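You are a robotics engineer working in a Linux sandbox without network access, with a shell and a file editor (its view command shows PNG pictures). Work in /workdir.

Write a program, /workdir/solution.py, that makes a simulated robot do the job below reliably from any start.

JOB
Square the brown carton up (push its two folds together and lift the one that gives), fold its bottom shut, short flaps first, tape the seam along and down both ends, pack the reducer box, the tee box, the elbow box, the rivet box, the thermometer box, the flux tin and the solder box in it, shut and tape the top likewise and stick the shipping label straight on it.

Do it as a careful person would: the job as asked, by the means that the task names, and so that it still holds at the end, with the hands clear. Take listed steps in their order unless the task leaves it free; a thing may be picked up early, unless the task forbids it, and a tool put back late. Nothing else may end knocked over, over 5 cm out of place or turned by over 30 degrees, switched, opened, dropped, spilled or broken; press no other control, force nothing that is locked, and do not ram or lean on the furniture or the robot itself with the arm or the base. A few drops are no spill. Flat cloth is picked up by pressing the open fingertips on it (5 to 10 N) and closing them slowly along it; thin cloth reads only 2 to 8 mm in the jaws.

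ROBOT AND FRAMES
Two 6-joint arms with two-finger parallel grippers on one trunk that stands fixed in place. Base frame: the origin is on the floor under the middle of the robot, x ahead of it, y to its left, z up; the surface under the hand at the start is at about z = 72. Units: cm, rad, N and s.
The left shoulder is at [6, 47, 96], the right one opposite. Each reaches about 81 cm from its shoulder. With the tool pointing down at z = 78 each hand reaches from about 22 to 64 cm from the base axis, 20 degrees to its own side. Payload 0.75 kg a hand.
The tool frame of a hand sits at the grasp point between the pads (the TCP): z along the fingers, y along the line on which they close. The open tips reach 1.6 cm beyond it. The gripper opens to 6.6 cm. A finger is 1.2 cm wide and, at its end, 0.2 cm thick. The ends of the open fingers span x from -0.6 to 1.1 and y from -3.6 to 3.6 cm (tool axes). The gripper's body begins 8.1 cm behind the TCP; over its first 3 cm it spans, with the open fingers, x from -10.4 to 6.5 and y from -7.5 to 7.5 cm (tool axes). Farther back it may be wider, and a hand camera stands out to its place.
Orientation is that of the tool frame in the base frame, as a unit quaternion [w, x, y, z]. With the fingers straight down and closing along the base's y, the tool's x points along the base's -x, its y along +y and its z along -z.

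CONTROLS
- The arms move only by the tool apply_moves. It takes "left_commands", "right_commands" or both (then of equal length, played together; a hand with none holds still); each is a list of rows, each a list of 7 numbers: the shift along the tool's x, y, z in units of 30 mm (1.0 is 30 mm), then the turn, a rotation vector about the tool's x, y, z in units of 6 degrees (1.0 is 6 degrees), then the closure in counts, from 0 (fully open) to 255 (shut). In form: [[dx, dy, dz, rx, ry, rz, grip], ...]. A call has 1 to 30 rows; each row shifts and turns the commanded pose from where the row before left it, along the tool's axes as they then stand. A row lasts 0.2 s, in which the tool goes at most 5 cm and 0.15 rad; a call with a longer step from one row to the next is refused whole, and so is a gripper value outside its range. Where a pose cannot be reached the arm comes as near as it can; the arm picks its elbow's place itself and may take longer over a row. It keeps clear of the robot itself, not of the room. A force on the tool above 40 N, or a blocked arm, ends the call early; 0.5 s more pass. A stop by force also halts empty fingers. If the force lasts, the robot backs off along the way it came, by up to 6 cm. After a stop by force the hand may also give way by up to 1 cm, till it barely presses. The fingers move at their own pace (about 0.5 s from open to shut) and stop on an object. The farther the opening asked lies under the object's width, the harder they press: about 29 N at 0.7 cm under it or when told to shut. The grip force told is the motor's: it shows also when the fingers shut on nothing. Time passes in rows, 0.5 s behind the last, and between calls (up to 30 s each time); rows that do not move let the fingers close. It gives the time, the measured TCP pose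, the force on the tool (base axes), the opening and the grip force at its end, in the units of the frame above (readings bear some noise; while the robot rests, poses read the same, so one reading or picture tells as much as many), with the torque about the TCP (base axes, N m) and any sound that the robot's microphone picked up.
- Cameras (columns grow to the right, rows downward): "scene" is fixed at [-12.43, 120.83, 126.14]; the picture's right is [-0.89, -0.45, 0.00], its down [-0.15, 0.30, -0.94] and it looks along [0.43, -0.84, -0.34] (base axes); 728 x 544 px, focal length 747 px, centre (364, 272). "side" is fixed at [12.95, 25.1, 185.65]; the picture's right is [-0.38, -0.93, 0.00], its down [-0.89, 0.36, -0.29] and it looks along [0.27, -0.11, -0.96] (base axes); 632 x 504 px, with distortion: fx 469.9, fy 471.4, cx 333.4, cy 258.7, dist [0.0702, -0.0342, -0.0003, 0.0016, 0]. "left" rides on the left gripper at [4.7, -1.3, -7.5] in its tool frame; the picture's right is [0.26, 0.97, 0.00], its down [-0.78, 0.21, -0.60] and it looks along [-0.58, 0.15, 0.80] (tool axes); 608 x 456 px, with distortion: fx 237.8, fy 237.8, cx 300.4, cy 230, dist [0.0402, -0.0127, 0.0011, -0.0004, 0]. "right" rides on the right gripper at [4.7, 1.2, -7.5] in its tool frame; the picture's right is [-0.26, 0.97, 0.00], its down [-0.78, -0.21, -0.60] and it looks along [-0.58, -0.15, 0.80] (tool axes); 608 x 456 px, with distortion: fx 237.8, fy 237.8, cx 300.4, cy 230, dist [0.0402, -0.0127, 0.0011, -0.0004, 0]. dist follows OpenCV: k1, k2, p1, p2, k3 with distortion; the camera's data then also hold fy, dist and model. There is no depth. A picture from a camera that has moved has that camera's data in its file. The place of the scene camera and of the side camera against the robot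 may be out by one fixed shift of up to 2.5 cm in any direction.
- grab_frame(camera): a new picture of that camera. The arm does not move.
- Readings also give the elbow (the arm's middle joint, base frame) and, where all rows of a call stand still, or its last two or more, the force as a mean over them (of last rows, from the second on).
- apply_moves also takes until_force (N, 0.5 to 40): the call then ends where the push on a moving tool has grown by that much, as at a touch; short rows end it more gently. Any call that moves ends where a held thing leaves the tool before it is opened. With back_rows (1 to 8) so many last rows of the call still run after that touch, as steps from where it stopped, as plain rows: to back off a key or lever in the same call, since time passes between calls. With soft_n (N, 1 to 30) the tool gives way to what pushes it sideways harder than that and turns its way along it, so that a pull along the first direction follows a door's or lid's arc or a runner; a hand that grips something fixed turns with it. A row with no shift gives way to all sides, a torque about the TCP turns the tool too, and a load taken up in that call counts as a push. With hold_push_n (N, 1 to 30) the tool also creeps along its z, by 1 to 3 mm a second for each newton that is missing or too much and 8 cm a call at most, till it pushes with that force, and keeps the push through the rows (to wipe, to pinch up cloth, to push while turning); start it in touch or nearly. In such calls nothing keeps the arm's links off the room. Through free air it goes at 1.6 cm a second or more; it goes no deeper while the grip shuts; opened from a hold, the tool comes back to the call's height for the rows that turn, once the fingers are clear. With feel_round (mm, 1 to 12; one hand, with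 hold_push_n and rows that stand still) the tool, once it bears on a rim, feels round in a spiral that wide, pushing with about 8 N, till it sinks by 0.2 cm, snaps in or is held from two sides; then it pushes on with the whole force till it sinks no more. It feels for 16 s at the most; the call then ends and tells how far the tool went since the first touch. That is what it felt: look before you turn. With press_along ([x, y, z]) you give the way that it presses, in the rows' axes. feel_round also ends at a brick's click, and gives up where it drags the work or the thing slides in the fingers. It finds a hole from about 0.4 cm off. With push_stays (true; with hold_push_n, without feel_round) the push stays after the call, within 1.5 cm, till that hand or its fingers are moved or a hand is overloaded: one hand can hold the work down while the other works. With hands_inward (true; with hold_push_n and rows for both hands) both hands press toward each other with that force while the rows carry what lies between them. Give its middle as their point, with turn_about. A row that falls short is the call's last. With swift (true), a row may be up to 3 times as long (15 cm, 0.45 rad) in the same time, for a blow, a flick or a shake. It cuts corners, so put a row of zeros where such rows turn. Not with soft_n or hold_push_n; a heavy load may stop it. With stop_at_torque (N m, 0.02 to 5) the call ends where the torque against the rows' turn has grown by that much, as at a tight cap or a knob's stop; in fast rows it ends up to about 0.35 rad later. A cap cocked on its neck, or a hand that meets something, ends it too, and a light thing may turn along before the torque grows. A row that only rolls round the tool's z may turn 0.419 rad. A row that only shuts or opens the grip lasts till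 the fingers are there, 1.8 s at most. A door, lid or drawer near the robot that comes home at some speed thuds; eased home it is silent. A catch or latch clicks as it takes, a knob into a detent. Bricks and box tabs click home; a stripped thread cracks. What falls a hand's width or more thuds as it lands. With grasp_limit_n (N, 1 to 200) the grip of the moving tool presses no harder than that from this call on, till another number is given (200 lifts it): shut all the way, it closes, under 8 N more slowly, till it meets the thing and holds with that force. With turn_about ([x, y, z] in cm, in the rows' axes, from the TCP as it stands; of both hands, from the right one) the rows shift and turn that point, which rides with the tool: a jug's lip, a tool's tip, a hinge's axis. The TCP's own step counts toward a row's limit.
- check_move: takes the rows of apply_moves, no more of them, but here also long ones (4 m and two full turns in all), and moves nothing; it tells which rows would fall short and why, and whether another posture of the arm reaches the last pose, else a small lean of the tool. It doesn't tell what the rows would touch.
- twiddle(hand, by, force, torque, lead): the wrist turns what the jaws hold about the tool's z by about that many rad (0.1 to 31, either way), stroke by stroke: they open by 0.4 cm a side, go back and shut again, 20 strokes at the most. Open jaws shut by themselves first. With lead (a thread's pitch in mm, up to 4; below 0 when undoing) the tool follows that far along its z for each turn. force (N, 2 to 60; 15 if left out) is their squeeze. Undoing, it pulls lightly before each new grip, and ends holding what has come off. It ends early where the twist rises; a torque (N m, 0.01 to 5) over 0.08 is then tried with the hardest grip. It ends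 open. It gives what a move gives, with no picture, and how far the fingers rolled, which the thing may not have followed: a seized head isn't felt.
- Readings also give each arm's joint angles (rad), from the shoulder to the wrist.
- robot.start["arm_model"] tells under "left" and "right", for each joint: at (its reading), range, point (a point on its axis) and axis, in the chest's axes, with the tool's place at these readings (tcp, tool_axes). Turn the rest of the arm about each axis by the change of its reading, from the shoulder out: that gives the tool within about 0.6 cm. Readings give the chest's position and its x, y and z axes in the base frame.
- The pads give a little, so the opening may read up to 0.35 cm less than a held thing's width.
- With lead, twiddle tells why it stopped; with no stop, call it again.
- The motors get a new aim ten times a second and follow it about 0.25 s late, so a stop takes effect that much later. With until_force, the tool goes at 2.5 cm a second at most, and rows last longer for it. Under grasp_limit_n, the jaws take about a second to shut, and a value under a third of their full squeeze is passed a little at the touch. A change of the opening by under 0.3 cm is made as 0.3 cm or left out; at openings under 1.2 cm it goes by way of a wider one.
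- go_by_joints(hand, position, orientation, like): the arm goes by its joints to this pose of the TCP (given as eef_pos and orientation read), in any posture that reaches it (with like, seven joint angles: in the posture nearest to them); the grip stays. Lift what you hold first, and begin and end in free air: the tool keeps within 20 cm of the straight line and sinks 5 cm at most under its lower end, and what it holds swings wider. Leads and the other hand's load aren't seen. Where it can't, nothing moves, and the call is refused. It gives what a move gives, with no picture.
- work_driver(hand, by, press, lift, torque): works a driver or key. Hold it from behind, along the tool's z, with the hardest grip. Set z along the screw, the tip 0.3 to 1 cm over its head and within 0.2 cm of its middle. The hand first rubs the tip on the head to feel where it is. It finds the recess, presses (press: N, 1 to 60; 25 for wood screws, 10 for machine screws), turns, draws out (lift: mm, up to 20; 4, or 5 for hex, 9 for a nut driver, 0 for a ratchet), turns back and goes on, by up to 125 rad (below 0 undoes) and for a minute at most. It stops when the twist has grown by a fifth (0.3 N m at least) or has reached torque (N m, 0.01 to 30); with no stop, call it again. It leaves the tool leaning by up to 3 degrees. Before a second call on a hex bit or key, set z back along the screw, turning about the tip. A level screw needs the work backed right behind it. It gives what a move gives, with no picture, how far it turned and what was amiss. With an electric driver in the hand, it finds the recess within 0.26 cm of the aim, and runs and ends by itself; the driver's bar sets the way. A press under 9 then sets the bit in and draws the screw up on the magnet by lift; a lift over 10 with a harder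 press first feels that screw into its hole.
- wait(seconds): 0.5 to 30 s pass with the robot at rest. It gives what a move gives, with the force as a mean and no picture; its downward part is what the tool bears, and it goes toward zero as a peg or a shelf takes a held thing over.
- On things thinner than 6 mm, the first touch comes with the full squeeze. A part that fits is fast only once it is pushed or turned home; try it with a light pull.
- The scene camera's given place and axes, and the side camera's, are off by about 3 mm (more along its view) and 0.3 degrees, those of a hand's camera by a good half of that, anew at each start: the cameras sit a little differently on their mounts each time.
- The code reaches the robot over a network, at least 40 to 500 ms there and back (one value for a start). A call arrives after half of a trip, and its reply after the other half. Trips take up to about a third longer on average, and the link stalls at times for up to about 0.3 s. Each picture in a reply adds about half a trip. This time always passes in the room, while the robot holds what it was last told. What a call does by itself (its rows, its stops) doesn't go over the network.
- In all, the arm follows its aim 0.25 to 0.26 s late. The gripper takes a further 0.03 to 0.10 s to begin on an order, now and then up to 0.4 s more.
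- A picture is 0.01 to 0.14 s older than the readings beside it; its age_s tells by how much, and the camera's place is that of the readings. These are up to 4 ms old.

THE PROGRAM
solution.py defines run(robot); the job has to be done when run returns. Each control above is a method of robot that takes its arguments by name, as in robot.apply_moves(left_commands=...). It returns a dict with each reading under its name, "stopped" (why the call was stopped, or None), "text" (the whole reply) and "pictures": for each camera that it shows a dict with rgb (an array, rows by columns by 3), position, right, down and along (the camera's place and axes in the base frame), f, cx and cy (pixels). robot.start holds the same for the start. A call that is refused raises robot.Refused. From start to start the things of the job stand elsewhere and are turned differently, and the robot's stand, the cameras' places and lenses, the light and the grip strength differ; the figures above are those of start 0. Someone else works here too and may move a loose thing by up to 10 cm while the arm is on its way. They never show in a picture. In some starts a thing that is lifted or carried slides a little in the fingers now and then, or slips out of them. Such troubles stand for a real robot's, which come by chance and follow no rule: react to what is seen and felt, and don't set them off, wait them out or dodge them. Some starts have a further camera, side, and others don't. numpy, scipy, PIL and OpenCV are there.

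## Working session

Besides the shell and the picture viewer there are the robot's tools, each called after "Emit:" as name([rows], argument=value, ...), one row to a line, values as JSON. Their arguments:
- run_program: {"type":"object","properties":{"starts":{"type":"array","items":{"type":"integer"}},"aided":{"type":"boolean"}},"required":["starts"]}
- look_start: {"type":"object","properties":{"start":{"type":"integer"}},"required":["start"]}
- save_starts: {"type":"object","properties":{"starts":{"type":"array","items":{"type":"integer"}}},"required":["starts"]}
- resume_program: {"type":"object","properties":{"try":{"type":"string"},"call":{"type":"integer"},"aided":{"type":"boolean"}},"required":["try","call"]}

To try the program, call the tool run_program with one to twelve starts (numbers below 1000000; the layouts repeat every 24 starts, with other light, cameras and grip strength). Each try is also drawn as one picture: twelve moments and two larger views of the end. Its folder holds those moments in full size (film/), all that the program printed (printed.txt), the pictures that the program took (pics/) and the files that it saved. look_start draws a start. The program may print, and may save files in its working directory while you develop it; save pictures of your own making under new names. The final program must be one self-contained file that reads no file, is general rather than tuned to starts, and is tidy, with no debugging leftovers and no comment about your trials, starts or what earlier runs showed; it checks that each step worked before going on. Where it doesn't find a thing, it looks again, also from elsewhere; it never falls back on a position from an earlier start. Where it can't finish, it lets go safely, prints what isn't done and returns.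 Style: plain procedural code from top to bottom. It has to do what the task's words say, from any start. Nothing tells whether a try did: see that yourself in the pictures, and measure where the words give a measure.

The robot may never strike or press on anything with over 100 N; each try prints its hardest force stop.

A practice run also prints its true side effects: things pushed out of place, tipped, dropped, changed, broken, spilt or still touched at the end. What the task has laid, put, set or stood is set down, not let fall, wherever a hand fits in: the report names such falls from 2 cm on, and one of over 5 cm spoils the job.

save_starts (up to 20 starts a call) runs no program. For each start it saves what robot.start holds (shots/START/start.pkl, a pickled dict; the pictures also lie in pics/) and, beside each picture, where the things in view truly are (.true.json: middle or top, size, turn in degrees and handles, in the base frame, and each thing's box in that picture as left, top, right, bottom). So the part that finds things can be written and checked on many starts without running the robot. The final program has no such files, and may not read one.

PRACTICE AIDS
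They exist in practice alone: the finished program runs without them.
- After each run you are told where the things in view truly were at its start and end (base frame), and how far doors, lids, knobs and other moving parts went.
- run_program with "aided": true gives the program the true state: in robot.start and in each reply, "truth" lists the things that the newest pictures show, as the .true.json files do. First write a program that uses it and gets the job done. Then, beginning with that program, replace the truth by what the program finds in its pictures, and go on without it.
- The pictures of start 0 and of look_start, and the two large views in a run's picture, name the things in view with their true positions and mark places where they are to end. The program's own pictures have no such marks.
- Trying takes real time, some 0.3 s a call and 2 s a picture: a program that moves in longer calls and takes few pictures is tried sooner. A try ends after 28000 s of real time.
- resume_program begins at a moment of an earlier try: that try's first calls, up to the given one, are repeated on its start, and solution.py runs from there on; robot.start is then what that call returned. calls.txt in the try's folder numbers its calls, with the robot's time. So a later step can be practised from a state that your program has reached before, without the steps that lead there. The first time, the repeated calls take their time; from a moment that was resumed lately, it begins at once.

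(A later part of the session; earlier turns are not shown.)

```bash
cd /workdir/dev; cat src/50_*.py src/55_*.py
```

```text
# ---------------------------------------------------------------- surveying the table

BOARD = TABLE + 1.2
FLAT_THINGS = {"carton": (41, 27.1), "order board": (21, 32), "tape board": (27, 34)}
CAMERA_ERROR = np.repeat([0.005, 1.2], 3)  # turn and shift of a camera on its mount
HAND_ERROR = np.r_[np.repeat([0.003, 0.15], 3), 0.0025, 0.0025, 0.0015, [0.04] * 3]  # ... and of the tool
MAP = grid(np.arange(5, 90, 0.5), np.arange(-75, 85, 0.5), [0]).reshape(170, 320, 3)


def from_above(views, image_of, height):
    """A map of the plane at this height, made from an image of each view; NaN where none sees it."""
    maps = np.array([sample(image_of(view), project(view, MAP + height * Z)) for view in views])
    seen = np.isfinite(maps).sum(0)
    return np.where(seen > 0, np.nansum(maps, 0) / np.maximum(seen, 1), np.nan).astype(np.float32)


def find_rectangle(likeness, size, yaws, allowed=True, rim=1.5):
    """Pose and score of the rectangle that is most alike within and least alike just outside."""
    cells = span(np.hypot(*size) / 2 + rim, 0.5)
    offsets = grid(cells, cells, [0]).reshape(len(cells), len(cells), 3)
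    best = (None, -np.inf)
    for yaw in yaws:
        gap = (np.abs(offsets @ turn(Z, yaw))[..., :2] - vec(*size) / 2).max(-1)
        inside, outside = (gap < 0) & (gap > -2 * rim), (gap >= 0) & (gap < rim)
        kernel = (inside / inside.sum() - outside / outside.sum()).astype(np.float32)
        score = np.where(allowed, cv2.filter2D(np.nan_to_num(likeness), -1, kernel), -np.inf)
        cell = np.unravel_index(score.argmax(), score.shape)
        if score[cell] > best[1]:
            best = (vec(*MAP[cell][:2], yaw), float(score[cell]))
    return best


def greenness(view):
    """An image in which card and boards stand out from the wooden table, whatever the light."""
    return np.where(view.dark, np.nan, view.green).astype(np.float32)


def find_flat_things(views):
    """Rough poses of the flat carton, of the board left of it and of the board right of it."""
    green = from_above(views, greenness, BOARD)
    warmth = from_above(views, lambda view: view.warmth, BOARD)
    middle = gap_to_block(MAP[..., :2], (30, -50), (70, 50)) < 0
    wood = np.nanpercentile(green[middle], 20)
    warm = np.nanpercentile(warmth[middle], 75)
    card = np.clip((green - wood) / 0.06, 0, 1) * (warmth > 0.55 * warm)
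    board = np.clip((green - wood) / 0.08, 0, 1) * (warmth < 0.4 * warm) + 0.5 * (warmth < 0.4 * warm)
    things = {}
    for name, likeness, yaws, left, right in (("carton", card, range(-150, -30, 3), 25, -25),
                                              ("order board", board / 1.5, range(0, 180, 3), 65, 20),
                                              ("tape board", board / 1.5, range(-130, -50, 3), -15, -60)):
        allowed = gap_to_block(MAP[..., :2], (25, right), (65, left)) < 0
        things[name], score = find_rectangle(likeness, FLAT_THINGS[name], yaws, allowed)
        note("   found", name, things[name], round(score, 2))  #D
        check(score > 0.2, f"the {name} is not to be seen")
    return things


def flat_outline(name, pose, eye):
    """Edges, running anticlockwise, at which a flat thing meets the table as seen from the eye."""
    long, wide = vec(*FLAT_THINGS[name]) / 2
    if name == "carton":
        sides = [((long, -4.5), (long, 4.5), [(0, 0.6), (0, 1.3)]), ((-long, 4.5), (-long, -4.5), [(0, 0), (0, 0.7)])]
        for a, b, rims in ((-19.5, -12, [(0, 0), (0, 0.35), (-0.35, 0.85)]), (-12, -4, [(0, 0), (0, 0.35), (-0.35, 1.15)]),
                           (-3, 3, [(0, 0), (0, 1.35)]), (4, 19.5, [(-0.35, 0.3), (0, 1), (0, 1.35)])):
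            sides += [((a, -wide), (b, -wide), rims), ((b, wide), (a, wide), rims)]
    else:
        corners = [(long, wide), (-long, wide), (-long, -wide), (long, -wide)]
        sides = [(a, b, [(0, 0), (0, BOARD - TABLE)]) for a, b in zip(corners, corners[1:] + corners[:1])]
    eye = (eye - vec(pose[0], pose[1], TABLE)) @ turn(Z, pose[2])
    edges = []
    for a, b, rims in sides:
        a, b = vec(*a, 0), vec(*b, 0)
        outward = unit(np.cross(b - a, Z))
        out, up = max(rims, key=lambda rim: (rim[0] - (eye - a) @ outward) / (eye[2] - rim[1]))
        shift = out * outward + (TABLE + up) * Z
        edges.append(line(a + shift, b + shift, 0.8))
    return np.vstack(edges)


def flat_edges(things, outlines):
    parts = [edges_at(outline, pose) for outline, pose in zip(outlines, things)]
    return np.vstack([part[0] for part in parts]), np.vstack([part[1] for part in parts])


def aim_view(view, things):
    """Turns a hand camera's pose till the outlines of the flat things fall on their images."""
    outlines = [flat_outline(name, pose, view.t) for name, pose in zip(FLAT_THINGS, things)]
    points, tangents = flat_edges(things, outlines)
    near = (points - view.t) @ view.R[:, 2] > 0.5 * np.linalg.norm(points - view.t, axis=1)
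    points, tangents = points[near][::2], tangents[near][::2]
    normals = across(view, points, tangents)[1]
    image = cv2.GaussianBlur(greenness(view), (7, 7), 1.7)
    turns = view.R @ rotation(np.radians(grid(span(9, 1), span(9, 1), span(9, 1.5))))
    pixels = project(view, points, (turns, view.t))
    steps = sample(image, pixels - 5 * normals) - sample(image, pixels + 5 * normals)
    view.R = turns[np.nansum(np.clip(steps, -0.05, 0.05), 1).argmax()]


def match_outlines(view, things, window):
    """Finds the flat things' edges within so many pixels; returns a function for the misfit of other poses."""
    outlines = [flat_outline(name, pose, view.t) for name, pose in zip(FLAT_THINGS, things)]
    pixels, normals = across(view, *flat_edges(things, outlines))
    offsets = span(window + 3, 0.5)
    profiles = sample(greenness(view), pixels[:, None] + offsets[:, None] * normals[:, None])
    steps = np.lib.stride_tricks.sliding_window_view(profiles, 13, 1) @ np.r_[[1] * 6, 0, [-1] * 6] / 6
    best = np.nan_to_num(steps).argmax(1)
    found = np.isfinite(steps).all(1) & (steps.max(1) > 0.025) & (best > 0) & (best < steps.shape[1] - 1)
    peak = np.maximum(steps - 0.7 * steps.max(1, keepdims=True), 0) * (np.abs(np.arange(steps.shape[1]) - best[:, None]) < 5)
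    targets = pixels[found] + (peak[found] @ offsets[6:-6] / peak[found].sum(1))[:, None] * normals[found]

    def misfit(pose, others):
        points = flat_edges(others, outlines)[0][found]
        return ((project(view, points, pose) - targets) * normals[found]).sum(1)
    return misfit


def fit_view(view, things):
    """Fits one camera's pose to the outlines; returns the misfit function of the edges it has found."""
    R, t = view.R, view.t
    x = np.zeros(6)
    for window in (10, 7, 5):
        misfit = match_outlines(view, things, window)
        x = least_squares(lambda x: misfit((R @ rotation(x[:3]), t + x[3:]), things),
                          x, 0, np.repeat([0.05, 1.5], 3), window / 4)
        view.R, view.t = R @ rotation(x[:3]), t + x[3:]
    return misfit


def fit_table(views, things, misfits, scales):
    """Fits the errors of cameras and joints, and the poses of the flat things, to all views at once.

    Each picture gets a little play in the joints, and each camera an allowance for the blur of its edges.
    """
    cameras = sorted({view.camera for view in views})
    sigmas = [HAND_ERROR if camera in HANDS else CAMERA_ERROR for camera in cameras]
    sigmas += [np.tile([3, 3, 5], 3), np.full(len(cameras), 1.0), np.full(6 * len(views), 0.003)]
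    cuts = np.cumsum([len(sigma) for sigma in sigmas])[:-1]
    middle = np.r_[np.zeros(cuts[-3]), things.ravel(), np.zeros(len(cameras) + 6 * len(views))]
    x = np.concatenate([S.errors[camera] for camera in cameras] + [middle[cuts[-3]:]])

    def unpack(x):
        *errors, others, blur, play = np.split(x, cuts)
        errors = dict(zip(cameras, errors))
        poses = [camera_pose(view, errors[view.camera], slack) for view, slack in zip(views, play.reshape(-1, 6))]
        return errors, others.reshape(3, 3), dict(zip(cameras, blur)), poses

    def residuals(x):
        _, others, blur, poses = unpack(x)
        return np.concatenate([misfit(pose, others) + blur[view.camera]
                               for view, misfit, pose in zip(views, misfits, poses)])

    for scale in scales:
        x = least_squares(residuals, x, middle, np.concatenate(sigmas), scale, 1)
    errors, things, _, poses = unpack(x)
    S.errors.update(errors)
    for view, pose in zip(views, poses):
        view.R, view.t = pose
    return things, float(np.median(np.abs(residuals(x))))


def table_colours(views, things):
    """The colours in which these views show the bare table round the carton, and the rims of the boards."""
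    gaps = [gap_to_block(((MAP - vec(x, y, 0)) @ turn(Z, yaw))[..., :2], -vec(*size) / 2, vec(*size) / 2)
            for (x, y, yaw), size in zip(things, FLAT_THINGS.values())]
    bare = MAP[(np.min(gaps, 0) > 2) & (gaps[0] < 8) & (MAP[..., 0] > 28)] + TABLE * Z
    boards = MAP[np.abs(np.min(gaps[1:], 0) + 1.2) < 0.5] + BOARD * Z
    medians = []
    for points in (bare, boards):
        colours = np.vstack([sample(np.dstack([view.light, view.warmth, greenness(view)]), project(view, points))
                             for view in views])
        medians.append(np.median(colours[np.isfinite(colours).all(1)], 0))
    return medians


def calibrate(overview, hand_views):
    """Finds the flat things, and from them how far the cameras and joints are off their readings."""
    things = np.array(list(find_flat_things(overview).values()))
    for window in (8, 5):
        things, _ = fit_table(overview, things, [match_outlines(view, things, window) for view in overview], (3, 1))
    for view in hand_views:
        aim_view(view, things)
    views = overview + hand_views
    misfits = [match_outlines(view, things, 4) for view in overview] + [fit_view(view, things) for view in hand_views]
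    things, misfit = fit_table(views, things, misfits, (30, 10, 4, 2))
    for window in (6, 4):
        things, misfit = fit_table(views, things, [match_outlines(view, things, window) for view in views], (1.5, 0.8))
    note("   calibrated", round(misfit, 2), things.ravel(), *[np.degrees(joint_offsets(h, S.errors[h])) for h in HANDS], S.errors[overview[0].camera][3:])  #D
    check(misfit < 1, "the pictures do not agree with each other")
    for camera in {view.camera for view in views}:
        S.wood[camera], S.board[camera] = table_colours([view for view in views if view.camera == camera], things)
    return dict(zip(FLAT_THINGS, things))


# ---------------------------------------------------------------- finding the things

# The carton is 24 x 17 inside. Its pose is that of its middle, with the azimuth of its seam toward the left end.
HALF_LENGTH, HALF_WIDTH, HALF_HEIGHT, FLAP, CARD = 12.0, 8.5, 5.05, 8.5, 0.35
# A stance: the turn about the seam, the length below the walls, the middle's z and the angle at the left fold.
Stance = namedtuple("Stance", "tilt skirt height fold", defaults=(90,))
LYING = Stance(-90, FLAP, TABLE + HALF_WIDTH + CARD)
BOTTOM_UP = Stance(0, FLAP, TABLE + FLAP + HALF_HEIGHT)
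HALF_TURNED = Stance(-90, CARD, TABLE + HALF_WIDTH + CARD)
UPRIGHT = Stance(0, CARD, TABLE + CARD + HALF_HEIGHT)
FLAP_SIDES = ((X, HALF_LENGTH, HALF_WIDTH, CARD), (-X, HALF_LENGTH, HALF_WIDTH, CARD),
              (-Y, HALF_WIDTH, HALF_LENGTH, 0), (Y, HALF_WIDTH, HALF_LENGTH, 0))  # left, right, back, front


def carton_faces(stance, angles):
    """The four walls, then the four upper flaps folded in by these angles."""
    walls, flaps = [], []
    for (out, far, half, lower), angle in zip(FLAP_SIDES, angles):
        along = np.cross(Z, out)
        walls.append((out * (far + CARD) - along * (half + 0.2) + (HALF_HEIGHT - lower) * Z,
                      2 * (half + 0.2) * along, (lower - 2 * HALF_HEIGHT - stance.skirt) * Z))
        hinge = out * far + (HALF_HEIGHT - lower) * Z + 0.25 * (out * cos(angle) + Z * sin(angle))
        flaps.append((hinge - along * (half - 0.1), 2 * (half - 0.1) * along, FLAP * (Z * cos(angle) - out * sin(angle))))
    shear = np.column_stack([X, Y, sin(stance.fold) * Z - cos(stance.fold) * X])
    axes, middle = shear @ turn(X, stance.tilt), (TABLE + CARD) * Z + shear[:, 2] * (stance.height - TABLE - CARD)
    return [(axes @ o + middle, axes @ u, axes @ v) for o, u, v in walls + flaps]


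def carton_parts(stance, angles, choices, eye):
    """The edges in sight of the walls, and of each flap at each of the angles that it may have."""
    faces = carton_faces(stance, angles)
    walls = [edge for o, u, v in faces[:4] for edge in (line(o, o + v), line(o + v, o + u + v))]
    parts = [[card_edges(np.vstack(walls), faces, eye)]]
    for i, choice in enumerate(choices):
        parts.append([])
        for angle in choice:
            o, u, v = carton_faces(stance, [angle] * 4)[4 + i]
            edges = [line(o, o + v), line(o + u, o + u + v), line(o + v, o + u + v)]
            hinge = [line(faces[i][0], faces[i][0] + faces[i][1])]
            broad = abs(unit(np.cross(u, v)) @ unit(o + u / 2 - eye)) > 0.15
            covered = i < 2 and min(angles[2:]) > 80
            edges = hinge if covered else edges + hinge * int(angle > 22 and broad)
            parts[-1].append(card_edges(np.vstack(edges), faces[:4 + i] + faces[5 + i:] + [(o, u, v)], eye))
    return parts


def fit_carton(views, stance, pose, flaps, reach=3.0):
    """The carton's pose, its flaps' angles and the share of its edges seen.

    Each flap is given by its angle, or by the least and the greatest that it may have.
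    """
    choices = [np.arange(f[0], f[1] + 1, 4.0) if np.ndim(f) else [f] for f in flaps]
    angles = [np.mean(f) for f in flaps]
    for reach, swing, step in ((reach, 3 + 2 * reach, 0.4 + reach / 30), (1, 3, 0.25), (0.3, 1.2, 0.1)):
        pose, chosen, share = search(views, lambda eye: carton_parts(stance, angles, choices, eye), pose, reach, swing, step)
        angles = [choice[k] for choice, k in zip(choices, chosen[1:])]
        if step < 0.5:
            choices = [a + span(4, 2) if len(choice) > 1 else choice for a, choice in zip(angles, choices)]
    return pose, angles, share


# Colours as light, warmth and green, measured from those of the table or of the boards.
FROM_WOOD = [("blue", -0.1, -0.87, 0.1), ("green", -0.15, -0.42, 0.28), ("yellow", -0.03, 0.4, 0.23),
             ("red", -0.05, 0.15, -0.2), ("red", -0.45, 0.55, -0.45), ("white", 0.33, -0.38, 0.02),
             ("orange", -0.15, 0.5, 0.02), ("brown", 0, 0, 0.02), ("brown", -0.45, 0.05, 0.02)]
FROM_BOARD = [("black", -0.05, 0.02, -0.06), ("black", -0.35, 0.02, -0.06), ("black", -0.8, 0, -0.05),
              ("board", 0.05, 0, 0), ("board", -0.25, 0, 0.01)]
ITEMS = {"reducer box": ("blue", 7.2, 4.6, 4.0), "tee box": ("green", 7.0, 4.4, 3.2),
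         "elbow box": ("yellow", 6.6, 4.2, 2.8), "rivet box": ("red", 5.2, 3.6, 2.6),
         "thermometer box": ("white", 7.4, 4.4, 3.0), "flux tin": ("orange", 4.4, 4.4, 2.8),
         "solder box": ("black", 4.8, 4.4, 3.6)}


def coloured(view, colour):
    """1 where the picture has this colour, and NaN where the robot is in the way."""
    image = np.dstack([view.light, view.warmth, view.green])
    known = [(name, ground[view.camera] + values) for ground, colours in ((S.wood, FROM_WOOD), (S.board, FROM_BOARD))
             for name, *values in colours]
    gaps = [(((image - np.float32(values)) * np.float32([1, 1, 3])) ** 2).sum(2) for _, values in known]
    alike = np.float32([name == colour for name, _ in known])[np.argmin(gaps, 0)]
    return np.where(robot_in(view), np.float32("nan"), alike)


def near(place, reach):
    return np.linalg.norm(MAP[..., :2] - place[:2], axis=-1) < reach


def is_round(name, size):
    return name == "flux tin" and size[0] == size[1]


def item_edges(name, size, level, eye):
    length, width, height = size
    if is_round(name, size):
        return ring((0, 0, level + height), width / 2, 0.3)
    faces = block_faces((-length / 2, -width / 2, level), (length / 2, width / 2, level + height))
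    return in_sight(rims(faces, 0.4), faces, eye)


def find_item(name, size, views, place, reach):
    """The pose of an item within reach of a place, and how surely it is there (1 is sure)."""
    length, width, height = size
    images = {id(view): coloured(view, ITEMS[name][0]) for view in views}
    top, foot = (from_above(views, lambda view: images[id(view)], BOARD + up) for up in (height - 0.2, 0.3))
    likeness = top * (0.55 + 0.45 * np.nan_to_num(foot, nan=1))
    pose, score = find_rectangle(likeness, (length, width), range(0, 180, 6), near(place, reach), 1.2)
    if score < 0.1:
        return pose, 0
    edges = partial(item_edges, name, size, level_at(pose))
    swing, quarters = (0, [0]) if is_round(name, size) else (45 if length - width < 1 else 15, [0, 90])
    pose, share = max((locate(views, edges, pose + (0, 0, quarter), 0.9, swing) for quarter in quarters), key=lambda fit: fit[1])
    note("   found", name, size, pose, round(score, 2), round(share, 2))  #D
    return pose, 2 * np.sqrt(score * max(share, 0))


# The gun's own axes run along its handle to the roller, toward its roll, and along the roller.
ROLLER, ROLL, HANDLE = vec(14.2, -5.1, 0), vec(3.8, 0.9, 0), vec(-9.15, -1.8, 0)
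GUN_LIES = BOARD + 2.9


def gun_edges(eye):
    handle = [line(vec(-15, side, GUN_LIES + 1.5), vec(-4, side, GUN_LIES + 1.5), 0.5) for side in (-2.9, -0.7)]
    return np.vstack([ring(ROLL + (GUN_LIES + 2.6) * Z, radius, 0.5) for radius in (5.35, 3.3)] + handle)


def find_gun(views, place, reach):
    """The pose of the tape gun lying on its side within reach of a place, or None."""
    red = from_above(views, partial(coloured, colour="red"), GUN_LIES + 1)
    pose, score = find_rectangle(red, (12, 2.6), range(-60, 75, 4), near(place[:2] + HANDLE[:2], reach), 1.2)
    if score < 0.4:
        return None
    pose[:2] = placed(-HANDLE, pose)[:2]
    pose, share = locate(views, gun_edges, pose, 2.1, 8)
    note("   found gun", pose, round(score, 2), round(share, 2))  #D
    return pose if share > 0.3 else None


LABEL_SIZE, LABEL_LIES = vec(11.4, 7.6), BOARD + 7.5


def find_label(views, place, reach, height):
    """The pose of the label at this height within reach of a place, or None."""
    white = from_above(views, partial(coloured, colour="white"), height)
    pose, score = find_rectangle(white, LABEL_SIZE, place[2] + span(48, 4), near(place, reach), 1.0)
    if score < 0.3:
        return None
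    edges = rims(block_faces((*-LABEL_SIZE / 2, height - 1), (*LABEL_SIZE / 2, height))[:1], 0.5)
    pose, share = locate(views, lambda eye: edges, pose, 1.2, 6)
    note("   found label", pose, round(score, 2), round(share, 2))  #D
    return pose if share > 0.3 else None
```

```bash
cd /workdir/dev; cat src/60_*.py; sed -n 1,220p src/70_*.py
```

```text
# ---------------------------------------------------------------- what stands where

DISC = ((5.35, 2.2), (4.2, 4.2), (2.2, 5.35))
GUN_PARTS = [(ROLL - vec(a, b, 2.9), ROLL + vec(a, b, 2.7)) for a, b in DISC] + [
    (HANDLE - vec(6.15, 1.1, 1.7), HANDLE + vec(6.15, 1.1, 1.7)), (vec(10, -6.3, -2.9), vec(15.4, -2.5, 2.7))]
LOOKOUTS = [((38, -14, 106), (42, -14), 0), ((28, -32, 102), (44, -18), 20), ((48, -22, 99), (43, -8), 60),
            ((33, -16, 97), (45, -30), -55), ((50, -38, 104), (43, -20), -90), ((42, -44, 100), (46, -40), 10)]


def parts_of(name):
    """The blocks, in its own axes, that stand for a thing on the table."""
    if name == "tape gun":
        return [(low + GUN_LIES * Z, high + GUN_LIES * Z) for low, high in GUN_PARTS]
    if name == "label feeder":
        return [((-1.8, -6, TABLE), (8.6, 6, LABEL_LIES)), ((-5.7, -3.8, LABEL_LIES - 0.2), (0, 3.8, LABEL_LIES))]
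    length, width, height = S.sizes[name]
    return [((-length / 2, -width / 2, TABLE), (length / 2, width / 2, BOARD + height))]


def blocks_of(names):
    return [(vec(*S.things[name][:2], 0), turn(Z, S.things[name][2]), low, high)
            for name in names if name in S.things for low, high in parts_of(name)]


def level_at(place):
    """The height of the board or table at a place."""
    return BOARD if gaps(vec(*place[:2], TABLE + 0.5), blocks_of(["order board", "tape board"])) < 0 else TABLE


def carton_blocks(pose, flaps):
    blocks = []
    for o, u, v in carton_faces(S.stance, flaps):
        axes = turn(Z, pose[2]) @ np.column_stack([unit(u), unit(v), unit(np.cross(u, v))])
        blocks.append((placed(o, pose), axes, (0, 0, -0.2), (norm(u), norm(v), 0.2)))
    return blocks


def surroundings(without=()):
    """Blocks for the table, the robot, what stands at the back of the table, and the loose things."""
    fixed = [((0, -90, 0), (99, 90, TABLE)), ((-40, -65, 0), (17, 65, 83)), ((S.back, -25, 0), (99, 10, 77)),
             ((S.back + 4, -8, 0), (99, 75, 85)), ((S.back + 9, -8, 0), (99, 75, 98))]
    return [(0 * Z, np.eye(3), *block) for block in fixed] + blocks_of(set(S.things) - set(without))


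def obstacles():
    return surroundings() + (carton_blocks(S.carton, S.flaps) if S.stance else [])


def lookout(hand, place, target, swing):
    """A pose from which a hand's camera sees a place on the table; all three are given for the right hand."""
    mirror = vec(1, MIRROR[hand], 1)
    p = mirror * place
    return Aim(p, frame(mirror * vec(*target, TABLE) - p - 7.5 * Z, heading(90 + swing * MIRROR[hand])) @ turn(Y, 12))


def park(hand):
    """Takes a hand up and aside, out of the way and out of the overview."""
    travel(hand, Aim(vec(30, -42 * MIRROR[hand], 103), leaning(20 * MIRROR[hand], 10)))


def overview():
    return [look(S.overview)]


def survey():
    """Looks at the table from several places, which calibrates arms and cameras, and finds the things."""
    hand_views, views = [], []
    for place, target, swing in LOOKOUTS:
        goals = {hand: postures(hand, *lookout(hand, place, target, swing)[:2])[0] for hand in HANDS}
        play({hand: [Row(q, OPEN, np.zeros(6)) for q in joint_rows(hand, S.arm[hand].q, goals[hand])] for hand in HANDS})
        hand_views += [look(hand) for hand in HANDS]
        views = views or overview()
    views += overview()
    S.things = calibrate(views[1:], hand_views)
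    views[0].R, views[0].t = views[1].R, views[1].t
    for hand in HANDS:
        S.arm[hand].q = true_joints(hand)
    board = S.things["tape board"]
    gun = find_gun(views, board, 22)
    label = find_label(views, vec(*board[:2], board[2] + 90), 20, LABEL_LIES)
    check(gun is not None and label is not None, "the tape gun or the label is not to be seen")
    S.things.update({"tape gun": gun, "label feeder": label})
    for name in ITEMS:
        pose, certainty = find_item(name, S.sizes[name], views + hand_views[-4::2], S.things["order board"], 19)
        if certainty > 0.62:
            S.things[name], S.back = pose, max(S.back, pose[0] + 5)
    compare_things()  #D


def see_flat_things():
    """Finds the flat carton and the boards anew."""
    views = overview()
    things = np.array(list(find_flat_things(views).values()))
    for window in (8, 5, 4):
        misfit = match_outlines(views[0], things, window)
        things = least_squares(lambda x: misfit(None, x.reshape(3, 3)), things.ravel(), things.ravel(),
                               np.tile([3, 3, 5], 3), window / 4).reshape(3, 3)
    S.things["carton"] = things[0]
    compare_things()  #D


def see_tube():
    """Finds the lying carton however far it has sprung back, and tells whether it stands square."""
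    flat = S.things.pop("carton", None)
    pose = S.carton if flat is None else vec(*placed((-5, 0, 0), flat)[:2], flat[2] + 180)
    views = overview()
    fits = {fold: fit_carton(views, LYING._replace(fold=fold), pose, [55 * (fold > 80), 0, 0, 0], 9) for fold in (2, 18, 32, 88)}
    fold = max(fits, key=lambda fold: fits[fold][2])
    note("   TUBE", fold, fits[fold][0], [round(fit[2], 2) for fit in fits.values()], true_carton(), truth_line())  #D
    S.carton, S.flaps, _ = fits[fold]
    S.stance = LYING if fold > 80 else None
    if not S.stance:
        S.things["carton"] = vec(*placed((-8.5, 0, 0), S.carton)[:2], S.carton[2] - 180)
        S.sizes["carton"] = *FLAT_THINGS["carton"], 17 * sin(fold - 2)
    return fold > 80


def see_carton(*flaps):
    """Finds the carton anew; each flap is given by its angle or by the range in which it may be."""
    flaps = flaps or S.flaps
    S.view = look(S.overview)
    pose, angles, share = fit_carton([S.view], S.stance, S.carton, flaps)
    if share < 0.45 or norm(pose[:2] - S.carton[:2]) > 2.8:
        pose, angles, share = max((pose, angles, share), fit_carton([S.view], S.stance, S.carton, flaps, 11), key=lambda fit: fit[2])
    compare_carton(pose, angles, share)  #D
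    check(share > 0.25, "the carton is not where it should be")
    S.carton, S.flaps = pose, angles


def confirm_carton():
    """Looks whether the carton still stands where the hands are about to take it."""
    before = S.carton
    see_carton()
    check(norm((S.carton - before) * vec(1, 1, 0.2)) < 3, "the carton has moved")


def footprint_gap(pose, length, width):
    """The distance from the boards of a rectangle on the table."""
    outline = block_points((-length / 2, -width / 2, TABLE + 0.5), (length / 2, width / 2, TABLE + 0.6))
    return gaps(placed(outline, pose), blocks_of(["order board", "tape board"])).min()


def free_spot(x, y, azimuth):
    """The place nearest to x, y at which the carton stands well clear of the boards."""
    def cost(pose):
        return norm((pose - (x, y, azimuth)) * vec(1.5, 1, 0)) + 4 * max(0, 2.5 - footprint_gap(pose, 25, 18))
    return min(grid(x + span(2, 1), y + span(10, 0.5), [azimuth]), key=cost)

# ---------------------------------------------------------------- squaring the carton up

FLAT_HEIGHT, LANDING = 1.3, -0.6


def at_left_fold(pose, line, inward, height, tilt=23, force=NO_FORCE):
    """The left hand's aim at the flat carton's left fold, on a line along it; the force is in the carton's axes."""
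    return corner_at(placed((inward - 20.5, line, TABLE + height), pose), leaning(pose[2], tilt), 0, turn(Z, pose[2]) @ force)


def at_right_fold(pose, line, inward, height, force=NO_FORCE):
    """The open right hand with one fingertip hooked over the right fold, and the other at a height over the carton."""
    R = turn(X, 14) @ turn(Z, -35) @ leaning(180, 0, 90)
    hook = vec(21.05 - inward, line + 0.3, TABLE + height - 0.8)
    return tips_at(placed(hook + OPEN / 2 * R[:, 1], pose), turn(Z, pose[2]) @ R, OPEN, turn(Z, pose[2]) @ force)


def waist_lever(poses, line):
    """The longer of the levers with which a push between the folds works on the arms' first joints."""
    across = np.column_stack([-sin(poses[:, 2]), cos(poses[:, 2])])
    return np.max([((poses[:, :2] - shoulder[:2]) * across).sum(1) + line for shoulder in SHOULDER.values()], 0)


def squaring_costs(poses, line):
    """How badly the flat carton lies at each pose for the hands to come down beside its folds."""
    blocks = blocks_of(set(S.things) - {"carton"})
    frames = [(vec(x, y, 0), turn(Z, yaw)) for x, y, yaw in poses]
    outline = block_points((-20.5, -13.6, TABLE + 0.5), (20.5, 13.6, TABLE + 0.6))[::2]
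    costs = 3 * np.maximum(0.8 - room(outline, frames, blocks), 0) ** 2
    for hand, aim in zip(HANDS, (at_left_fold(0 * Z, line, LANDING, 0.45), at_right_fold(0 * Z, line, LANDING, FLAT_HEIGHT))):
        points = aim.p + hand_points(hand, aim.opening) @ aim.R.T
        free = room(points[points[:, 2] < TABLE + 9], frames, blocks)
        costs += 0.6 * np.maximum(1.4 - free, 0) ** 2 + 4 * np.maximum(0.4 - free, 0) ** 2
    x, y, yaw = poses.T
    cramped = np.maximum(39 + 0.2 * (yaw + 90) - x, 0) + 0.5 * np.maximum(y - 8, 0)
    return costs + 0.6 * cramped + 0.3 * np.maximum(waist_lever(poses, line) - 33, 0) + 0.02 * np.abs(x - 41)


def plan_squaring():
    """The best pose for the flat carton, whether it has to be moved there, and the line to push along."""
    pose = S.things["carton"]
    poses = np.vstack([pose, grid(np.arange(39, 48), pose[1] + span(8, 0.5), -90 + span(8, 4))])
    lines = (-4.0, -3.0, -1.5)
    costs = np.array([squaring_costs(poses, line) + 0.02 * line for line in lines])
    best = poses[costs.min(0).argmin()]
    note("   squaring", pose, costs[:, 0], "best", best, costs.min().round(2))  #D
    return best, costs[:, 0].min() > costs.min() + 0.6, lines[costs[:, 0].argmin()]


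def drag_flat_carton(goal):
    """Slides the flat carton to a pose under the fingertips of both hands."""
    start = S.things["carton"]

    def press(hand, share, height, force=0):
        points = [placed((15 * MIRROR[hand], 0, TABLE + 1 + 0.3 * MIRROR[hand] + height), start + s * (goal - start))
                  for s in (share, 0, 1)]
        way = (points[2] - points[1]) / (norm(points[2] - points[1]) + 1) * (0 < share)
        return tips_at(points[0], leaning(40 * MIRROR[hand], 10), 0, force * (0.4 * way - Z))

    sprung = S.sizes["carton"][2]
    for hand in HANDS:
        travel(hand, press(hand, 0, 8 + sprung), press(hand, 0, 0), press(hand, 1, 0))
    move(free=True, **{hand: press(hand, 0, 2.5 + sprung) for hand in HANDS})
    move(step=1, **{hand: [press(hand, 0, 0)] + [press(hand, share, 0, 6) for share in (0, 0.02, 0.5, 1)]
                    + [press(hand, 1, 0.5), press(hand, 1, 6 + sprung)] for hand in HANDS})


def place_flat_carton():
    """Brings the flat carton to where there is room, and the hands over its folds. Returns the line to push along."""
    goal, must_move, line = plan_squaring()
    drift = np.zeros(3)
    for drags in range(4):
        if must_move:
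            drag_flat_carton(goal - drift)
        pose = goal if must_move else S.things["carton"]
        travel("left", at_left_fold(pose, line, LANDING, 8), at_left_fold(pose, line, 7, 1.5, 44))
        travel("right", at_right_fold(pose, line, LANDING, 10 + S.sizes["carton"][2]), at_right_fold(pose, line, 10, 17))
        if S.sizes["carton"][2]:
            check(not see_tube(), "the carton does not lie as it did")
        else:
            see_flat_things()
        drift += np.clip(0.5 * (S.things["carton"] - pose), -0.8, 0.8) * must_move
        goal, must_move, line = plan_squaring()
        if not must_move:
            break
    return line


def square_up():
    """Pushes the two folds together and lifts the right one, till the carton lies as a square tube."""
    line = place_flat_carton()
    pose = S.things["carton"]
    squeeze = min(28, 880 / waist_lever(pose[None], line)[0])

    def lower(inward, height, force=0):
        return dict(left=at_left_fold(pose, line, inward, 0.47 + height, force=-force * Z),
                    right=at_right_fold(pose, line, inward, FLAT_HEIGHT + height, -force * Z))

    def lift(*stages):
        ways = {"left": [], "right": []}
        for angle, force, down in stages:
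            shortening = 17 * (1 - cos(angle))
            slide = min(7, 0.9 * shortening)
            ways["left"].append(at_left_fold(pose, line, slide, np.interp(angle, (35, 80), (0.47, 1.5)) + high["left"],
                                             np.interp(angle, (35, 80), (23, 44)), force * X - Z * (angle < 30)))
            ways["right"].append(at_right_fold(pose, line, shortening - slide, 0.7 + 17 * sin(angle) + high["right"],
                                               -force * X - down * Z))
        move(step=0.8, **ways)
        overshoot = (measured("left").p - aimed("left").p - measured("right").p + aimed("right").p) @ heading(pose[2])
        note("   overshoot", stages[-1], round(overshoot, 1))  #D
        check(overshoot < 2.5, "a finger has slipped off the carton's fold")
        check(overshoot > -1.3, "the carton does not give")

    sprung = S.sizes["carton"][2]
    move(free=True, **lower(LANDING, 5 + sprung))
    move(free=True, **lower(LANDING, 2 + sprung))
    settle(*HANDS)
    move(step=0.6, **lower(LANDING, 0, 2))
    move(step=0.3, **lower(0.2, 0, 2))
    high = {hand: np.clip(measured(hand).p[2] - aimed(hand).p[2], -0.6, 0.3) for hand in HANDS}
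    note("   felt", high)  #D
    lift((2, 6, 1), (2, 12, 0))
    lift((2, 14, 0), (8, 14, -2), (8, 20, -1), (8, 20, -1), (8, squeeze, -1), (12, squeeze, 0), (22, 18, 3))
    lift((35, 10, 4), (50, 7, 4))
    lift((65, 5, 5), (80, 4, 7), (90, 3, 12))
    S.stance, S.flaps, S.carton = LYING, [0, 0, 0, 0], vec(*placed((-1.6, 0, 0), pose)[:2], pose[2] + 180)
    del S.things["carton"]
    move(step=1.5, left=[shifted(aimed("left"), out * heading(S.carton[2]) + up * Z) for out, up in ((0.5, 1.5), (2, 10))])
    see_carton()


def on_carton(aim, pose=None):
    """An aim, given in the axes of the carton from the middle of its upper face, in the base frame."""
    pose = S.carton if pose is None else pose
    top = S.stance.height + (HALF_WIDTH + CARD if S.stance.tilt else HALF_HEIGHT)
    axes = turn(Z, pose[2])
    return Aim(placed(aim.p + top * Z, pose), axes @ aim.R, aim.opening, (aim.push.reshape(2, 3) @ axes.T).ravel())


def crease_force(angle, radius, torque, rest=0):
    """The force that holds a flap at an angle, at a radius from its crease."""
    yielding = (rest + 4.9) / 0.573
    return torque / radius * np.clip((angle - rest) / (yielding - rest), 0, 1) * np.interp(angle, (90, 120), (1, 0.6))


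def in_carton(point):
    """A point of the base frame in the axes of the carton."""
    return (point - on_carton(Aim(0 * Z, np.eye(3))).p) @ turn(Z, S.carton[2])


def tips_of(hand):
    """Where a hand's fingertips are, in the axes of the carton."""
    return in_carton(backed(measured(hand), -1.6).p)


def pinning(hand, height, force=0):
    """Fingertips on the upper wall of the lying tube, which they keep from springing flat."""
    point, R, opening = (7 * X, leaning(180, 45), 4) if hand == "left" else (1.5 * Y, leaning(-30, 40), 6)
    return on_carton(tips_at(point + (height + 0.4) * Z, R, opening, force * (0.5 * X - Z)))


def pin(hand):
    travel(hand, pinning(hand, 4), pinning(hand, 0))
    move(step=1, **{hand: [pinning(hand, 0.3), pinning(hand, 0, 16 if hand == "left" else 22)]})
    check(abs(tips_of(hand)[2]) < 1.5, "the carton does not stand square")


def unpin(hand):
    aim = aimed(hand)
    move(step=1.5, **{hand: [shifted(aim, 0 * Z), shifted(aim, 6 * Z - 2 * MIRROR[hand] * heading(S.carton[2]))]})


def lock_square():
    """Folds one short flap into the tube, which keeps it from springing flat again."""
    hinge = vec(HALF_LENGTH + CARD, HALF_HEIGHT - CARD, -7.7)

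    def fold(angle, away=0):
        inward = -X * cos(angle) - Y * sin(angle)
        point = hinge + 6 * (Y * cos(angle) - X * sin(angle)) - away * inward
        return on_carton(tips_at(point, leaning(-180 + 0.38 * angle, 75), 0, inward * crease_force(angle, 6, 27) * (away == 0)))

    for hand, other in (HANDS, HANDS[::-1]):
        pin(hand)
        unpin(other)
    travel("left", fold(-10, 2), fold(0), fold(110))
    see_carton()
    angle = -10
    for _ in range(3):
        move(step=1, left=[fold(a) for a in np.linspace(angle, 110, 9)])
        see_carton(100, 0, 0, 0)
        angle = azimuth_of(tips_of("left") - hinge) % 360 - 90
        note("   lock angle", round(angle))  #D
        if angle > 100:
            break
    check(90 < angle < 140, "the short flap does not fold in")
    move(step=1.5, left=[fold(a, 0.3) for a in (85, 65, 45, 25)] + [fold(0, 1), fold(-10, 4)])
    unpin("right")


def square_and_lock():
    if not (S.failures and see_tube()):
        square_up()
        lock_square()
        check(see_tube(), "the carton has sprung back")


# ---------------------------------------------------------------- turning the carton

def carry_round(stance, goal, grips):
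    """Squeezes the end walls at these points and turns the carton a quarter turn away from the robot."""
    corners = np.array([o + a * u + b * v for o, u, v in carton_faces(S.stance, S.flaps) for a in (0, 1) for b in (0, 1)])
    corners -= S.stance.height * Z
    slants = {}

    def hold(hand, middle, axes, out=0, force=0, slant=None):
        to_wall, forward = slant or slants[hand]
        inward, pointing = MIRROR[hand] * X, -Y * sin(forward) - Z * cos(forward)
        R = frame(sin(to_wall) * inward + cos(to_wall) * pointing, np.cross(inward, pointing))
        point = vec(0, *grips[hand]) - (HALF_LENGTH + CARD + out) * inward
```

```bash
cd /workdir/dev; sed -n 221,440p src/70_*.py
```

```text
        return corner_at(middle + axes @ point, axes @ R, 3.8, force * axes @ inward)

    def standing(up=0):
        return vec(*S.carton[:2], S.stance.height + up), turn(Z, S.carton[2])

    def path():
        half = (S.carton + goal) / 2
        steps = [standing(1.5)]
        for angle in range(0, 91, 15):
            height = TABLE + 2 - (corners @ turn(X, angle).T)[:, 2].min()
            steps.append((vec(*(half + (goal - half) * angle / 90)[:2], height), turn(Z, goal[2]) @ turn(X, angle)))
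        return steps + [(vec(*goal[:2], stance.height - 0.1), steps[-1][1])]

    def whole_way(hand, slant=None):
        return [hold(hand, *standing(7), 3.5, slant=slant)] + [hold(hand, *step, slant=slant) for step in path()]

    def merit(hand, slant):
        aims = whole_way(hand, slant)
        free = room(hand_points(hand, 3.8), aims + [shifted(aims[0], -7 * Z)], surroundings()).min()
        return min(ease(hand, aims), 0.3) + 0.1 * min(free, 1.5) - 0.003 * norm(vec(*slant) - (53, 45))

    for hand in HANDS:
        slants[hand] = max(itertools.product((50, 54, 60), (45, 35, 55, 25)), key=partial(merit, hand))
        note("   slant", hand, slants[hand], round(merit(hand, slants[hand]), 2))  #D
        travel(hand, *whole_way(hand))
    confirm_carton()
    move(free=True, **{hand: hold(hand, *standing(), 2) for hand in HANDS})
    move(step=0.7, **{hand: [hold(hand, *standing(), 0.5), hold(hand, *standing(), 0, 12)] for hand in HANDS})
    move(step=1.7, spin=0.1, **{hand: [hold(hand, *step, 0, 12) for step in path()] for hand in HANDS})
    middle, axes = path()[-1]
    move(step=1, **{hand: hold(hand, middle, axes, 2.5) for hand in HANDS})
    move(**{hand: hold(hand, middle + 9 * Z, axes, 5) for hand in HANDS})


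def tip_over(stance, flaps, goal, grips):
    """Tips the carton into the next stance, in which its upper flaps are as given."""
    def has_tipped(place, reach):
        views = overview()
        fits = [(state, *fit_carton(views, state, place, angles, reach)) for state, angles in ((S.stance, S.flaps), (stance, flaps))]
        note("   tipped?", [round(fit[3], 2) for fit in fits])  #D
        S.stance, S.carton, S.flaps, share = max(fits, key=lambda fit: fit[3] - 0.2 * bool(fit[0].tilt))
        compare_carton(S.carton, S.flaps, share)  #D
        return S.stance == stance

    if not (S.failures and has_tipped(S.carton, 11)):
        carry_round(stance, goal, grips)
        check(has_tipped(goal, 5), "the carton does not tip over")


def stand_up():
    tip_over(BOTTOM_UP, ((40, 68), 0, 0, 0), free_spot(39, -1, 90), {"left": (2, -1), "right": (2, 1)})


# ---------------------------------------------------------------- folding the flaps

def on_flap(out, angle, radius, away):
    """A point off the outer face of the flap on the side `out`, and that face's normal."""
    normal = out * cos(angle) + Z * sin(angle)
    hinge = out * vec(HALF_LENGTH, HALF_WIDTH, 0)
    return hinge + radius * (Z * cos(angle) - out * sin(angle)) + (CARD + away) * normal, normal


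def at_short_flap(hand, angle, away=0, rest=0):
    """Shut fingertips on the short flap at that hand's end."""
    radius = np.interp(angle, (-10, 0, 40, 60, 120), (7, 6.5, 7, 6.6, 5.2))
    point, normal = on_flap(-MIRROR[hand] * X, angle, radius, away + 0.15)
    tilt = np.interp(angle, (0, 60, 130), (32, 22, 10))
    R = leaning(180, tilt, -90) if hand == "left" else leaning(0, tilt)
    return on_carton(tips_at(point - CARD * Z, R, 0, -normal * crease_force(angle, radius, 27, rest) * (away == 0)))


def astride_edge(point, outward, height, away=0, force=0):
    """The open left hand with one fingertip outside a wall, and the other on the flap that folds from it."""
    R = leaning(azimuth_of(outward) + 180, 15, -90)
    middle = point + (away - OPEN / 2 * cos(15)) * outward + (height - OPEN / 2 * sin(15)) * Z
    return on_carton(tips_at(middle, R, OPEN, -force * Z))


def astride_left_end(height, away=0, force=0):
    return astride_edge(vec(HALF_LENGTH + CARD, 1.5, 0), X, height, away, force)


def astride_far_side(height, away=0, force=0):
    return astride_edge(vec(1, -HALF_WIDTH - CARD, 0), -Y, height, away, force)


def pinching_far_flap(angle, radius, opening, inward=0, force=0, x=-7):
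    """The right hand's fingers on both faces of the far flap."""
    fold = turn(-X, angle)
    R = fold @ leaning(0, np.interp(radius, (4.5, 10), (15, 30)))
    return on_carton(tips_at(vec(x, -HALF_WIDTH, 0) + fold @ vec(0, inward - CARD / 2, radius), R, opening, -force * Z))


def pressing_far_flap(angle, away=0):
    """One left fingertip on the far flap, and the other past its edge, where it keeps the carton from sliding."""
    point, normal = on_flap(-Y, angle, 5.6, away + 0.1)
    force = -normal * crease_force(angle, 5.6, 38) * (away == 0)
    return on_carton(corner_at(point + vec(7, 1.9, 0), leaning(180, 20), 3.6, force))


def pinching_near_flap(height, opening, outward=0, force=0, pose=None):
    return on_carton(tips_at(vec(-7, HALF_WIDTH + CARD / 2 + outward, height), leaning(0, 20), opening, -force * Z), pose)


def pressing_near_flap(angle, away=0, force=0):
    point, normal = on_flap(Y, angle, 6.7, away)
    R = leaning(-90, np.interp(angle, (0, 90), (35, 25)))
    return on_carton(corner_at(point, R, 0, -normal * (force + crease_force(angle, 6.7, 38)) * (away == 0)))


def leeway():
    """How far outside a wall a fingertip comes down to hold it."""
    return 1.3 + 0.4 * S.failures


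def fold_short_flaps():
    """Folds both short flaps; the left hand stays on its flap and holds the carton."""
    fresh = S.flaps[0] < 30
    travel("right", backed(at_short_flap("right", -10, 1), 4), at_short_flap("right", 112),
           pinching_far_flap(0, 10, 4), pinching_far_flap(50, 0, 4))
    later = astride_left_end(8, leeway()), astride_left_end(0), pressing_far_flap(45), pressing_far_flap(90)
    if fresh:
        travel("left", backed(at_short_flap("left", -10, 1), 4), at_short_flap("left", 112), *later)
    else:
        travel("left", *later)
    confirm_carton()
    angles = [0, 20, 40, 60, 80] + ([100, 118] if S.flaps[2] < 10 else [92])
    move(step=2, free=True, right=at_short_flap("right", -10, 1),
         left=at_short_flap("left", -10, 1) if fresh else astride_left_end(5, leeway()))
    if fresh:
        move(step=1, left=[at_short_flap("left", a) for a in angles], right=[at_short_flap("right", a) for a in angles[:4]])
        move(step=2, left=[at_short_flap("left", 85, rest=62), at_short_flap("left", 58, 0.5), at_short_flap("left", 58, 3),
                           astride_left_end(8, leeway()), astride_left_end(5, leeway())])
    move(step=1, left=[astride_left_end(2, leeway(), 2), astride_left_end(-0.3, leeway(), 5), astride_left_end(-0.3, 0, 5)])
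    check(tips_of("left")[2] < -0.2, "the left short flap does not go down")
    move(step=1, right=[at_short_flap("right", a) for a in angles[4 * fresh:]])
    S.flaps[:2] = 90, 90
    move(step=2.5, right=[at_short_flap("right", 85, rest=62), at_short_flap("right", 58, 0.5), at_short_flap("right", 58, 4),
                          on_carton(tips_at(vec(-7, -3, 10.5), leaning(0, 30), 5)), pinching_far_flap(0, 10.5, 5)])
    see_carton(90, (10, 90), *S.flaps[2:])
    check(S.flaps[1] > 35, "the right short flap does not stay in")


def fold_far_flap():
    """Pinches the far long flap at its crease and starts it over the short ones; the left hand presses it home."""
    splay = 0.4 + 5.6 * sin(S.flaps[2])
    move(step=2.5, free=True, right=[pinching_far_flap(0, 10.5, 5, splay), pinching_far_flap(0, 7, 5, splay),
                                     pinching_far_flap(0, 4, 4, 0.4)])
    settle("right")
    move(step=1, right=pinching_far_flap(0, -0.2, 2.6, 0.4, 4))
    move(rest=3, right=pinching_far_flap(0, -0.2, 0, force=4))
    check(0.1 < opening_of("right") < 0.6 and tips_of("right")[2] < 0.9, "the fingers have missed the far flap")
    move(step=0.5, spin=0.08, right=[pinching_far_flap(angle, -0.2, 0, force=3) for angle in (20, 40, 51)])
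    check(opening_of("right") < 1.2, "the far flap jams on the short ones")
    S.flaps[:3] = 90, 90, 48
    move(step=2, free=True, left=[astride_left_end(2, 0.8), astride_left_end(9, 0.8), shifted(pressing_far_flap(46, 0.3), 5 * Z)])
    move(step=0.7, left=[pressing_far_flap(46, 0.3), pressing_far_flap(54)])
    move(rest=2, right=pinching_far_flap(50, 0.3, 1.4))
    out = [pinching_far_flap(51, radius, opening, x=x)
           for radius, opening, x in ((1.7, 1.6, -7.4), (3, 2.6, -7.8), (4.8, 4, -8.3), (5, 4, -17))]
    move(step=1.5, right=out + [shifted(out[-1], 8 * Z - 2 * heading(S.carton[2]))])
    move(step=0.8, left=[pressing_far_flap(angle) for angle in (65, 78, 93)])
    move(step=1.5, left=[pressing_far_flap(70, 0.2), pressing_far_flap(50, 0.2), shifted(pressing_far_flap(45, 0.2), 5 * Z)])
    move(left=shifted(aimed("left"), vec(0, 14, 6)))


def fold_first_flaps():
    """Folds the short flaps and, over them, the far long flap."""
    if S.failures:
        see_carton((0, 88), (0, 88), (-12, 60), S.flaps[3])
    if S.flaps[2] < 35:
        fold_short_flaps()
        fold_far_flap()
        see_carton(85, 85, (2, 62), S.flaps[3])
        check(S.flaps[2] > 35, "the far flap does not stay over the short ones")


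def turn_for_taping():
    """Takes the carton by its near flap and turns it so that the tape gun can run along the seam."""
    goal = free_spot(39, 2, 150)
    splay = -8 * sin(S.flaps[3])
    travel("right", pinching_near_flap(11, 5, 0.7 * splay), pinching_near_flap(3, 5), pinching_near_flap(3, 5, pose=goal))
    confirm_carton()
    move(free=True, right=[pinching_near_flap(10, 5, 0.7 * splay), pinching_near_flap(3, 5, 0.5 * splay)])
    move(rest=3, right=pinching_near_flap(3, 0))
    check(0.1 < opening_of("right") < 0.9, "the fingers have missed the near flap")
    move(step=1.5, spin=0.09, right=[pinching_near_flap(3.2, 0, pose=pose) for pose in np.linspace(S.carton, goal, 6)[1:]]
         + [pinching_near_flap(3, 0, force=3, pose=goal)])
    S.carton = goal


def fold_near_flap():
    """Folds the near long flap while the left hand holds the far one and the carton."""
    if S.failures:
        see_carton(85, 85, (30, 62), (-12, 60))
    rest = S.flaps[3]
    if rest > 35:
        return
    turn_for_taping()
    travel("left", astride_far_side(9, leeway()), astride_far_side(0))
    see_carton(85, 85, (30, 62), rest / 2)
    move(step=1.2, left=[astride_far_side(8, leeway()), astride_far_side(5, leeway(), 2),
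                         astride_far_side(0.2, leeway(), 9), astride_far_side(0.1, 0, 8)])
    check(tips_of("left")[2] < 0.6, "the far flap does not go down")
    S.flaps[2] = 88
    move(rest=2, right=Aim(*aimed("right")[:2], 4))
    move(right=backed(aimed("right"), 8))
    travel("right", backed(pressing_near_flap(rest - 8, 1), 4), pressing_near_flap(90))
    move(free=True, right=pressing_near_flap(rest - 8, 1))
    move(step=1, right=[pressing_near_flap(angle) for angle in np.linspace(rest + 2, 75, 5)] + [pressing_near_flap(92, force=3)])
    move(step=2, right=[pressing_near_flap(60, 0.3), pressing_near_flap(40, 2), backed(pressing_near_flap(30, 4), 12)],
         left=[astride_far_side(3, 0.8), astride_far_side(8, 0.8), shifted(astride_far_side(8, 0.8), vec(-5, 12, 3))])
    see_carton(85, 85, (30, 62), (2, 62))
    check(S.flaps[3] > 35, "the near flap does not stay in")
```

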